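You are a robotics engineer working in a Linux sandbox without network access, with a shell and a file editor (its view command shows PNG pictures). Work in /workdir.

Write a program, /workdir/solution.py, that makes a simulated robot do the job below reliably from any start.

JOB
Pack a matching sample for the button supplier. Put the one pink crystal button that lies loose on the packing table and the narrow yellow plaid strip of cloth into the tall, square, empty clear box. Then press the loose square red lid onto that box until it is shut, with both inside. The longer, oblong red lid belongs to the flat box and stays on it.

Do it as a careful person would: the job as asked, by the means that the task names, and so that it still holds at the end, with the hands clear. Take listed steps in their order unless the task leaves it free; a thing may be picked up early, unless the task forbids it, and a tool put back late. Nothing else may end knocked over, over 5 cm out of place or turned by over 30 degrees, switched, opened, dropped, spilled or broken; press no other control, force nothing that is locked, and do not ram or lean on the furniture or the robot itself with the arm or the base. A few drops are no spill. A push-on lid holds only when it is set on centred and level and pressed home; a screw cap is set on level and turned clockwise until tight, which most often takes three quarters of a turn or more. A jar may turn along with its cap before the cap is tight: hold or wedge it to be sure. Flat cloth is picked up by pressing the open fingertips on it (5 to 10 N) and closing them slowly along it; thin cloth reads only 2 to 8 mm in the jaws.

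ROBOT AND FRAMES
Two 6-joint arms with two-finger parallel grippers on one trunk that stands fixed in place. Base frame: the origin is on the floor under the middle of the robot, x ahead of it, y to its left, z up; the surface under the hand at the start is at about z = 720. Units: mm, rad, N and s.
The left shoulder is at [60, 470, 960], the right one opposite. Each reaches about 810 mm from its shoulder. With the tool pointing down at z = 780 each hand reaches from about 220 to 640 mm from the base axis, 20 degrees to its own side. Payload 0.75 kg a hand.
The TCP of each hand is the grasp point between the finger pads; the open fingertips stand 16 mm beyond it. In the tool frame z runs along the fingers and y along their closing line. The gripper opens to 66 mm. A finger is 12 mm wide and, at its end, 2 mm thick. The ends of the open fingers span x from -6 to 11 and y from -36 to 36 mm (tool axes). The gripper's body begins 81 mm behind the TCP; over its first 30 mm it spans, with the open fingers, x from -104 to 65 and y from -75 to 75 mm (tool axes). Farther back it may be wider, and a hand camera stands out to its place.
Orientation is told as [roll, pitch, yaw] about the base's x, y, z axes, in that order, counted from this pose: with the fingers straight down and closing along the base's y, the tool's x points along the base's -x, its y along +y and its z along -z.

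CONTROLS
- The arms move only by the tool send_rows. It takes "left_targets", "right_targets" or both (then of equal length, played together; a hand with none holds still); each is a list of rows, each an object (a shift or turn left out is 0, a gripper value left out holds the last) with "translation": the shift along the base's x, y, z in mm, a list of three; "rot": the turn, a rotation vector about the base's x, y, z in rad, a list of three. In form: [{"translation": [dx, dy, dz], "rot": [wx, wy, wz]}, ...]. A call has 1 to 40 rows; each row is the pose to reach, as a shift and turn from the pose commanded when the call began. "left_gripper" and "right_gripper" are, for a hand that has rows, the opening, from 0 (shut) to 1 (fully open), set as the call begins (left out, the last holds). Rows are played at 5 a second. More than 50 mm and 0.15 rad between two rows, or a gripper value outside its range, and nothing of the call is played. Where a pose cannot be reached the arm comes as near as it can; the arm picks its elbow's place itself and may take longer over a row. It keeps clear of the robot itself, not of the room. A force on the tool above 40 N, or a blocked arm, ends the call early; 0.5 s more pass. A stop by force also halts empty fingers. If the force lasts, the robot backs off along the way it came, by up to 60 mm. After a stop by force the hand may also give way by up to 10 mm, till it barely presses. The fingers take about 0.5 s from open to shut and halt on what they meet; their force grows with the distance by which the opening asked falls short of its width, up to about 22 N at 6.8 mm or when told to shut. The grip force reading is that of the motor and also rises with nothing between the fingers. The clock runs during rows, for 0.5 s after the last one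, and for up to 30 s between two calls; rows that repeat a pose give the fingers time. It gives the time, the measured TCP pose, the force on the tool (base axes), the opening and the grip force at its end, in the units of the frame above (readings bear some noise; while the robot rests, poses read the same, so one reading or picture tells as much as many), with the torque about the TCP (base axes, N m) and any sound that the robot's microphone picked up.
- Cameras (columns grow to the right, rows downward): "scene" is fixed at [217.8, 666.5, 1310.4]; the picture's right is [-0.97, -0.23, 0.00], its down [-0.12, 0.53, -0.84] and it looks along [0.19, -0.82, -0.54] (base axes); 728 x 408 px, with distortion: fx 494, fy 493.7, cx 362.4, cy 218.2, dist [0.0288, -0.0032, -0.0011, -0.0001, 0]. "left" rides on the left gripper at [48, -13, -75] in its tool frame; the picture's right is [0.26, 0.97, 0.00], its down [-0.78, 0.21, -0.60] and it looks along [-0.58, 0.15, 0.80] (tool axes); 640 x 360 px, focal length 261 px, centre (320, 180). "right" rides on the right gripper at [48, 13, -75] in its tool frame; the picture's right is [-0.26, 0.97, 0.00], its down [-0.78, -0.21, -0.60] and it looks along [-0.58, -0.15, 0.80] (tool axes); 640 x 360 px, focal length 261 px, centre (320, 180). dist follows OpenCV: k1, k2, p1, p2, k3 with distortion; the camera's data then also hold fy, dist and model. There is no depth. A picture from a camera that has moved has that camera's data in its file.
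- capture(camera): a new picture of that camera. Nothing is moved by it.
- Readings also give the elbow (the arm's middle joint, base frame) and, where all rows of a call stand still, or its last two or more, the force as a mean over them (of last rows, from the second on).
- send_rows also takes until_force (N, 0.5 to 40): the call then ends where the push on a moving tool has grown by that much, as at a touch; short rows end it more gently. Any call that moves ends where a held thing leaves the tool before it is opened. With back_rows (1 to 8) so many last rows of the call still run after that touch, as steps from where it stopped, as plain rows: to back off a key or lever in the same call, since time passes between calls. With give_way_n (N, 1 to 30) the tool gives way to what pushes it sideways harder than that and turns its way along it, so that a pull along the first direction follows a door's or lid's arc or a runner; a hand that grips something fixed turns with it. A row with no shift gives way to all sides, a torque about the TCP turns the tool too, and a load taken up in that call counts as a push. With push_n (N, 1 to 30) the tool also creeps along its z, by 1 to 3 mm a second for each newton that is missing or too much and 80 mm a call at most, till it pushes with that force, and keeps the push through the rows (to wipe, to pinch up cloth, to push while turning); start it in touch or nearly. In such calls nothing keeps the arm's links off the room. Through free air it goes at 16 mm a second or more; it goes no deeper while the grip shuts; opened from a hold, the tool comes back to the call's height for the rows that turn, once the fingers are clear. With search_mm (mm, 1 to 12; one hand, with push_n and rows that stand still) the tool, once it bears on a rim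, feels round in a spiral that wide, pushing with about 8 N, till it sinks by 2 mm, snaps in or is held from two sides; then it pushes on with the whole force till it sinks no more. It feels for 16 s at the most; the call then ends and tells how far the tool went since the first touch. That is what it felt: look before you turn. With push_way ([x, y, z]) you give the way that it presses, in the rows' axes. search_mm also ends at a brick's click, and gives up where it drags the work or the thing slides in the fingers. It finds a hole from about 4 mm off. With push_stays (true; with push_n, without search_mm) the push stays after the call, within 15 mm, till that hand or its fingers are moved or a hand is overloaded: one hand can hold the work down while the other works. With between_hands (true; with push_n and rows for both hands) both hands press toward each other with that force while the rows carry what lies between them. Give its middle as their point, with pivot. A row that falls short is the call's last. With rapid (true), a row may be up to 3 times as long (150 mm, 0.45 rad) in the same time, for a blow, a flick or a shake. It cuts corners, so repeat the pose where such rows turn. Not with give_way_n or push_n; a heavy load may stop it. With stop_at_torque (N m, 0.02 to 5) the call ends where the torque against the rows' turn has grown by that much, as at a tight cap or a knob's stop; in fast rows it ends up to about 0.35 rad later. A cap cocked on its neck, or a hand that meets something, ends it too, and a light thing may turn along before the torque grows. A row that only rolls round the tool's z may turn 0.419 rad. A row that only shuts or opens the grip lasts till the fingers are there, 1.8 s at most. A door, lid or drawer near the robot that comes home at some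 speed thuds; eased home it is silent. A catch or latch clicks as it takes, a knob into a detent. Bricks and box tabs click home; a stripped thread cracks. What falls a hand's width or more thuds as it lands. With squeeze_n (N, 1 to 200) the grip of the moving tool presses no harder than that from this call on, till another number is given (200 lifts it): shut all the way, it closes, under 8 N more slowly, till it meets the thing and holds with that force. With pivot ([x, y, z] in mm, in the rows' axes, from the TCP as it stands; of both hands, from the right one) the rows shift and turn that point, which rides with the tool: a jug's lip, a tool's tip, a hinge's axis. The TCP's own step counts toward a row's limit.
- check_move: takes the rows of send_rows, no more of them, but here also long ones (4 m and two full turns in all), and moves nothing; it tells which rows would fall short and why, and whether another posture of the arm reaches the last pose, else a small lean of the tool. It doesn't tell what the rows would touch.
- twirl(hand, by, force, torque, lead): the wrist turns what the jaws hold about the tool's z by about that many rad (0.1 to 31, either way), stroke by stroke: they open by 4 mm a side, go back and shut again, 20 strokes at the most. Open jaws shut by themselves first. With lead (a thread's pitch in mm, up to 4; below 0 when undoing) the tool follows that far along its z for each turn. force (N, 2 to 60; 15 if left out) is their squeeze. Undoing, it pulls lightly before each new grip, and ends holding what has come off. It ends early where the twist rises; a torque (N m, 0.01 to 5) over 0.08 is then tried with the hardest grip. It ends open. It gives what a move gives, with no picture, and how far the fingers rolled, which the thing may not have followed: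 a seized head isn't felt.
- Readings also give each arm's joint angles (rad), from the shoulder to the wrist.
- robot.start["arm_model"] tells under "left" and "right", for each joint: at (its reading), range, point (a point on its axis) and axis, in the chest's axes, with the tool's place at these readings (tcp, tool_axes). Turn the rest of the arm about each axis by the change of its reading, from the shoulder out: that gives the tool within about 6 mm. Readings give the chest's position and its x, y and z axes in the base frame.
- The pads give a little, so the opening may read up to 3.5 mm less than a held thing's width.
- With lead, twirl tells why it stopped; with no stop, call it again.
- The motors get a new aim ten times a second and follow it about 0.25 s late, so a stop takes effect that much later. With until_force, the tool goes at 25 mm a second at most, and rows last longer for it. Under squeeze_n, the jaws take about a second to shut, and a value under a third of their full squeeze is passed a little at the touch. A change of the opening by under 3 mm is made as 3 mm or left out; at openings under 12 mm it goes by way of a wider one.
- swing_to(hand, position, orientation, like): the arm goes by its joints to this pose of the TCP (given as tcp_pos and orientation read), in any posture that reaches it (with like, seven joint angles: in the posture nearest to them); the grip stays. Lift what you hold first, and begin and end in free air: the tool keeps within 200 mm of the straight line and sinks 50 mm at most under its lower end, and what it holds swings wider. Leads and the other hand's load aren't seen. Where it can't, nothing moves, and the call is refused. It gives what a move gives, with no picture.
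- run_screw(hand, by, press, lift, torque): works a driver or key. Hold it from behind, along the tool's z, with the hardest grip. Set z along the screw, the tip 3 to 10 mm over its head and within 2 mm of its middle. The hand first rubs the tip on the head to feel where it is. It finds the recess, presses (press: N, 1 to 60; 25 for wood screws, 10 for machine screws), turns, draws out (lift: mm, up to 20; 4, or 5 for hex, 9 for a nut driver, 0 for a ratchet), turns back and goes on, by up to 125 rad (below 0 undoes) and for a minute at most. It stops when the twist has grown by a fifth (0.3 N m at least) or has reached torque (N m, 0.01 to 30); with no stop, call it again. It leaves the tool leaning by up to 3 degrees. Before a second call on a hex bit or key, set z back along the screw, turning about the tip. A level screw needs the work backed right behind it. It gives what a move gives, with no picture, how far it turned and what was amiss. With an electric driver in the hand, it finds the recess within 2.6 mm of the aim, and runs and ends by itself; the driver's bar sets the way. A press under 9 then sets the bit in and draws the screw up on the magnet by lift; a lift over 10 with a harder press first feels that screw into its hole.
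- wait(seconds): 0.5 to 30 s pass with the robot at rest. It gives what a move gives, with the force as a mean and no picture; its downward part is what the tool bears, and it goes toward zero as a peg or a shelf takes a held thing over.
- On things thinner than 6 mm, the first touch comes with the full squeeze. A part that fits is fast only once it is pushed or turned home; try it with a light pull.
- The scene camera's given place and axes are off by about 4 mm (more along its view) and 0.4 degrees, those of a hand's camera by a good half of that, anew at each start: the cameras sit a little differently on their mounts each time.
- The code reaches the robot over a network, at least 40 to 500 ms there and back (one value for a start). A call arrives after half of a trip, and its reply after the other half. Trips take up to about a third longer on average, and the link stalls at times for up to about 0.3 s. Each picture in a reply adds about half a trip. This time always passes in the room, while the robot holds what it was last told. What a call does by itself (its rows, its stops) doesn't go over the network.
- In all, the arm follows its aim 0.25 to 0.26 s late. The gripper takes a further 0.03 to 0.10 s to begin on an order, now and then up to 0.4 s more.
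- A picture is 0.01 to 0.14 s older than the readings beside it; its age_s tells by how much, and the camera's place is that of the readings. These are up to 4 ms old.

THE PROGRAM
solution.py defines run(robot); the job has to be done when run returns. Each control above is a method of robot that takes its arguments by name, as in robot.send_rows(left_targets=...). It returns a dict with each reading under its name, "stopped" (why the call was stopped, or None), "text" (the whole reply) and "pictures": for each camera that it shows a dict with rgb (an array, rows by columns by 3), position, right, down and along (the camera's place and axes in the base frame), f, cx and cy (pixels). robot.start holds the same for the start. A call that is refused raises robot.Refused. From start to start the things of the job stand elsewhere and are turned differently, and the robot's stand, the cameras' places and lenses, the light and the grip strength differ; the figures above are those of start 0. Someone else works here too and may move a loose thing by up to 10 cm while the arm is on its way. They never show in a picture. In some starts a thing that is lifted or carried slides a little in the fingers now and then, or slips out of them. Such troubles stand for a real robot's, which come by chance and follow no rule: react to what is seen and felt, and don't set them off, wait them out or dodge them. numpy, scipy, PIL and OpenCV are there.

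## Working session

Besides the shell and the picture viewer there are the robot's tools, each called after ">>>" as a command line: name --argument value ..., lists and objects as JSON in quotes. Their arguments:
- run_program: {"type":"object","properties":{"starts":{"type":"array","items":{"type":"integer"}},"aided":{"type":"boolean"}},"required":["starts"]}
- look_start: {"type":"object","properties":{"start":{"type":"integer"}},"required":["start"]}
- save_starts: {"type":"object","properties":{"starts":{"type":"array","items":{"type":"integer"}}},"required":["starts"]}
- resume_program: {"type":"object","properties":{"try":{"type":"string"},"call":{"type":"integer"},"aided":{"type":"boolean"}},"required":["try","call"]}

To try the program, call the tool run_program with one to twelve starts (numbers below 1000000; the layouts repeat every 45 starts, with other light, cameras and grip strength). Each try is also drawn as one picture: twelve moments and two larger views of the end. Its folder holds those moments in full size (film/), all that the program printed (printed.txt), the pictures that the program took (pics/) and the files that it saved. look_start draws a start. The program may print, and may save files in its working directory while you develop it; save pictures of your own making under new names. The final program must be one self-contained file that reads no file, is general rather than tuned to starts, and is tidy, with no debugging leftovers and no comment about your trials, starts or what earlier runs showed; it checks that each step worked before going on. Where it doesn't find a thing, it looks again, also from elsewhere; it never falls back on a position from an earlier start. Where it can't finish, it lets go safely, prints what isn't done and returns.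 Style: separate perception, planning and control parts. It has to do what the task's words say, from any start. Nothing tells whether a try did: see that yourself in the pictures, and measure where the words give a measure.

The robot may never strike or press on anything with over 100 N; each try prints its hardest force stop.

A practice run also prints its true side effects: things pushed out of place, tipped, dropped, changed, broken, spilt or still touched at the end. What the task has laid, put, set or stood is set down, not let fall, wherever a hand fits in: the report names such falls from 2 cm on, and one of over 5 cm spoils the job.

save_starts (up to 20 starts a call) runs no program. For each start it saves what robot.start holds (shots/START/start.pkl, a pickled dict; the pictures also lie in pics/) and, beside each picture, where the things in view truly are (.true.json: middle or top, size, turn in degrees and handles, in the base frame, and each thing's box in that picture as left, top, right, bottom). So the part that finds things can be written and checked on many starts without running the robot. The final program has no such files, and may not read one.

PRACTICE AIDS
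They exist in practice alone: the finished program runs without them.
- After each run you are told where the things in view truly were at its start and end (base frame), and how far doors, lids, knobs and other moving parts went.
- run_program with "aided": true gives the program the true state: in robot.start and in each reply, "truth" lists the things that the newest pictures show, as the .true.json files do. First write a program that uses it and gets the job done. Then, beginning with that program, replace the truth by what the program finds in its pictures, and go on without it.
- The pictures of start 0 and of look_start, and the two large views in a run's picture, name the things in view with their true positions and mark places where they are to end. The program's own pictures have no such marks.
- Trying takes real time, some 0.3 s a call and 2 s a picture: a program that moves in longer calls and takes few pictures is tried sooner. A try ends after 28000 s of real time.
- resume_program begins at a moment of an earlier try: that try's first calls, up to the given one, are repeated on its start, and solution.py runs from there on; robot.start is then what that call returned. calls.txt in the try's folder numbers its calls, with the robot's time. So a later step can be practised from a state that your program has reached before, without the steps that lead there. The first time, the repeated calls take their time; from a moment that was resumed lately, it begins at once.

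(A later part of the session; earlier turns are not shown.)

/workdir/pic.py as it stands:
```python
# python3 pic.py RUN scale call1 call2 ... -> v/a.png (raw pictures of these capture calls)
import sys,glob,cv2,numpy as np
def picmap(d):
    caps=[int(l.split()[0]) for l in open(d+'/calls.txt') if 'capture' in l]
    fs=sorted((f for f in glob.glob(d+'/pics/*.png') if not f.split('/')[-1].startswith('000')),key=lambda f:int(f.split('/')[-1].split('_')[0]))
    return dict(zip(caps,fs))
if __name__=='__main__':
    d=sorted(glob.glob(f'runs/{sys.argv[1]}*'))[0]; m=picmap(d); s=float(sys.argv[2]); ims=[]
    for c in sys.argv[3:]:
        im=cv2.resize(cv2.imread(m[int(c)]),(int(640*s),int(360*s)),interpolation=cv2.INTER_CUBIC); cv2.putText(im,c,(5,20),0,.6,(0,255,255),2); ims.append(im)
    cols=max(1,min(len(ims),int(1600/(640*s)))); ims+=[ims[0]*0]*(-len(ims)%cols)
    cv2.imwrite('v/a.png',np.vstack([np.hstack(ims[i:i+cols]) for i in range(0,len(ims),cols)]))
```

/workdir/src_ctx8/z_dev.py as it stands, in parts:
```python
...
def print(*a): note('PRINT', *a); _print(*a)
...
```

```bash
cd /workdir && ls runs/053_start526 && for s in 526 578 604; do echo "== $s"; python3 - <<EOF
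from pic import picmap
m=picmap('runs/053_start$s')
print([(c,f.split('_')[-1][0]) for c,f in m.items()])
EOF
grep -n -i "gripper\|push_n\|squeeze" runs/053_start$s/calls.txt | cut -c1-170 | head -60; done
```

```text
calls.txt
film
film.png
pics
printed.txt
solution.py
== 526
[(3, 's'), (4, 's'), (6, 'r'), (8, 'r'), (10, 'r'), (12, 'r'), (14, 'r'), (16, 'r'), (18, 'r'), (21, 'l'), (23, 'l'), (25, 'l'), (27, 'l'), (29, 'l'), (31, 'l'), (33, 'l'), (35, 'l'), (37, 'l'), (39, 'l'), (42, 'r'), (45, 'l'), (47, 'l'), (49, 'l'), (51, 'l'), (53, 'l'), (64, 'l'), (66, 'l'), (68, 'l'), (79, 'l'), (82, 'l'), (97, 'r'), (99, 'r'), (107, 'r'), (110, 'l'), (112, 'l'), (115, 'l'), (128, 'r'), (130, 'r'), (138, 'r'), (141, 'l'), (144, 'r'), (147, 'l'), (149, 'l'), (160, 'l'), (163, 'r'), (165, 'l'), (167, 'r'), (183, 'l'), (185, 'r'), (186, 'l'), (192, 'l'), (195, 'r'), (203, 'l'), (205, 'l'), (207, 'l'), (222, 'l')]
== 578
[(3, 's'), (4, 's'), (6, 'r'), (8, 'r'), (10, 'r'), (12, 'r'), (14, 'r'), (16, 'r'), (18, 'r'), (21, 'l'), (23, 'l'), (25, 'l'), (27, 'l'), (29, 'l'), (31, 'l'), (33, 'l'), (35, 'l'), (37, 'l'), (39, 'l'), (42, 'r'), (45, 'l'), (47, 'l'), (49, 'l'), (51, 'l'), (53, 'l'), (64, 'l'), (67, 'l'), (80, 'r'), (82, 'r'), (90, 'r'), (93, 'l'), (95, 'l'), (98, 'l'), (111, 'r'), (113, 'r'), (121, 'r'), (124, 'l'), (127, 'r'), (130, 'l'), (132, 'l'), (143, 'l'), (146, 'r'), (148, 'l'), (150, 'r'), (164, 'l'), (166, 'r'), (167, 'l'), (173, 'l'), (176, 'r'), (183, 'l'), (186, 'r'), (188, 'r'), (202, 'r')]
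== 604
[(3, 's'), (4, 's'), (6, 'r'), (8, 'r'), (10, 'r'), (12, 'r'), (14, 'r'), (16, 'r'), (18, 'r'), (21, 'l'), (23, 'l'), (25, 'l'), (27, 'l'), (29, 'l'), (31, 'l'), (33, 'l'), (35, 'l'), (37, 'l'), (39, 'l'), (42, 'r'), (45, 'l'), (47, 'l'), (49, 'l'), (52, 'l'), (68, 'r'), (70, 'r'), (78, 'r'), (81, 'l'), (83, 'l'), (86, 'l'), (100, 'r'), (102, 'r'), (110, 'r'), (113, 'l'), (116, 'r'), (119, 'l'), (121, 'l'), (132, 'l'), (135, 'r'), (137, 'l'), (139, 'r'), (154, 'l'), (159, 'r'), (161, 'r'), (163, 'r'), (165, 'l'), (167, 'r'), (186, 'r'), (188, 'r'), (190, 'r'), (192, 'r'), (194, 'l'), (207, 'r'), (209, 'l'), (210, 'r'), (216, 'r'), (219, 'r'), (225, 'r'), (228, 'l'), (230, 'l'), (245, 'l')]
```

```bash
cd /workdir && python3 - <<'EOF'
import cv2,numpy as np
from pic import picmap
rows=[]
for s,cs in ((526,(110,112,141)),(578,(93,95,124)),(604,(81,83,113))):
    m=picmap(f'runs/053_start{s}'); r=[]
    for c in cs:
        im=cv2.resize(cv2.imread(m[c]),(600,338),interpolation=cv2.INTER_AREA); cv2.putText(im,f'{s} call {c}',(5,20),0,.6,(0,0,255),2); r.append(im)
    rows.append(np.hstack(r))
cv2.imwrite('v/a.png',np.vstack(rows))
EOF
cmp solution.py runs/053_start526/solution.py && echo same; grep -n "open(\|np.load\|pickle\|truth\|imread" solution.py | head
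```

```text
same
```

View /workdir/v/a.png

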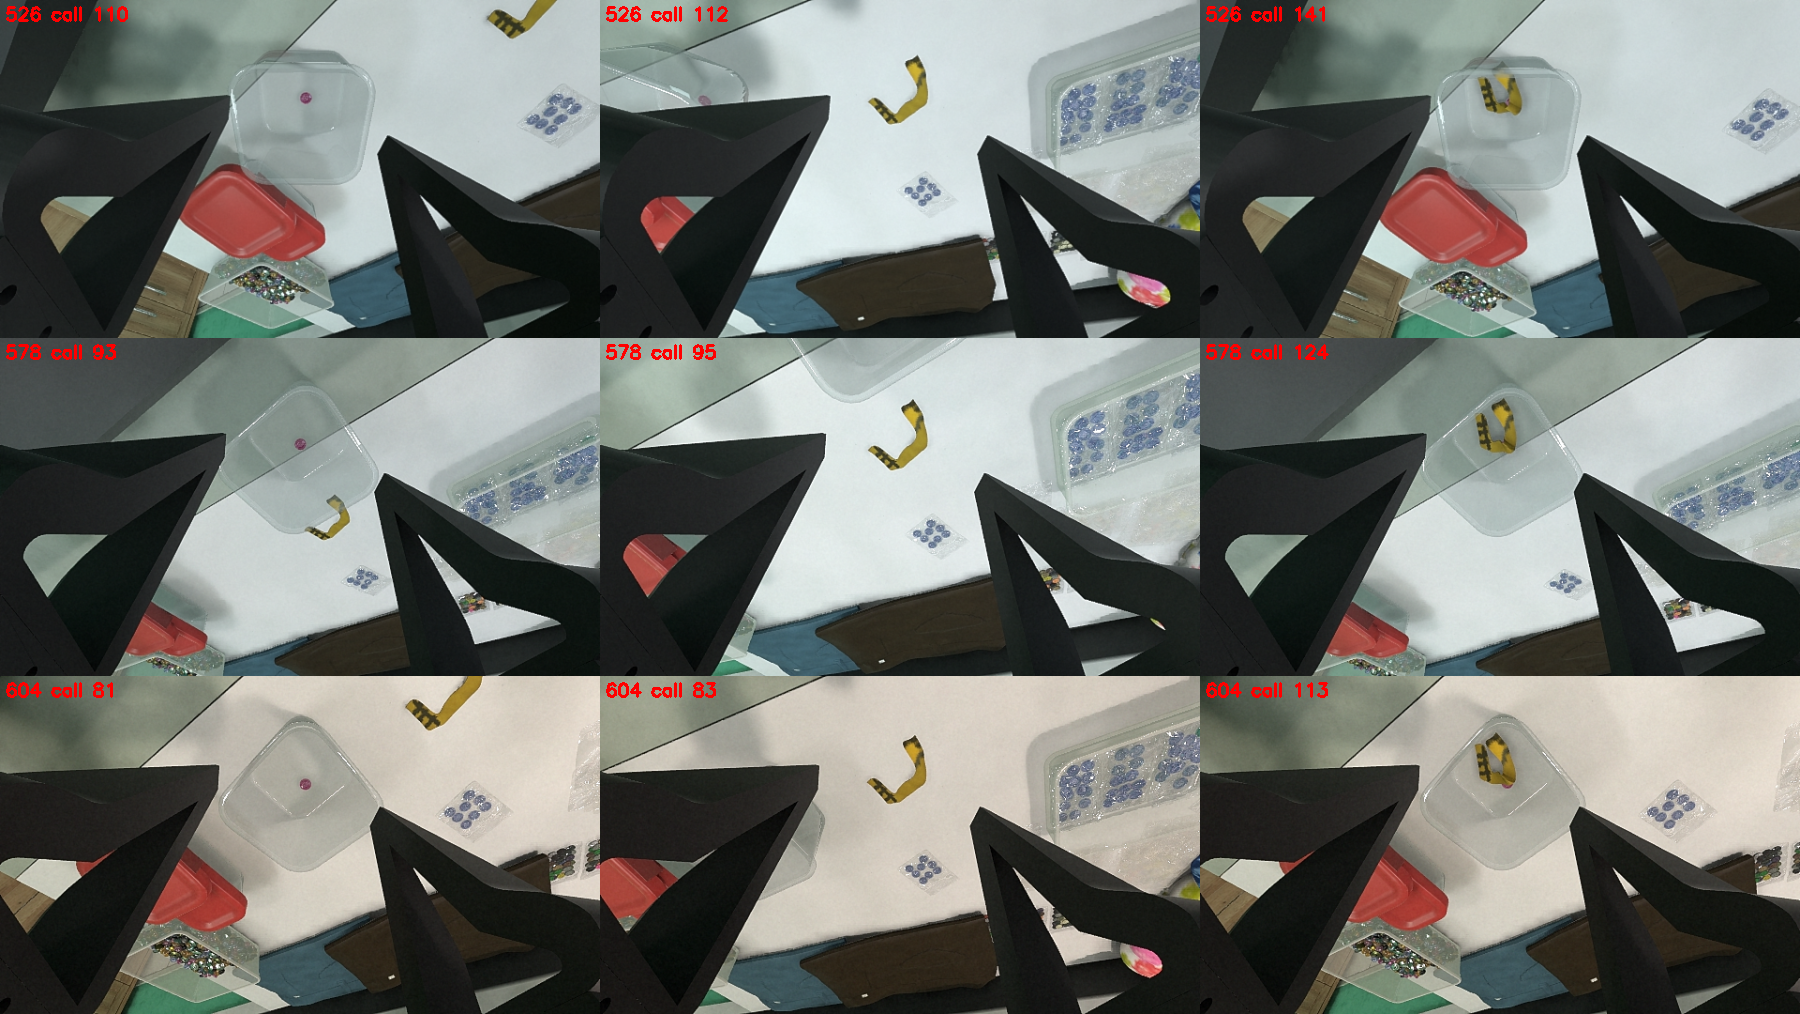

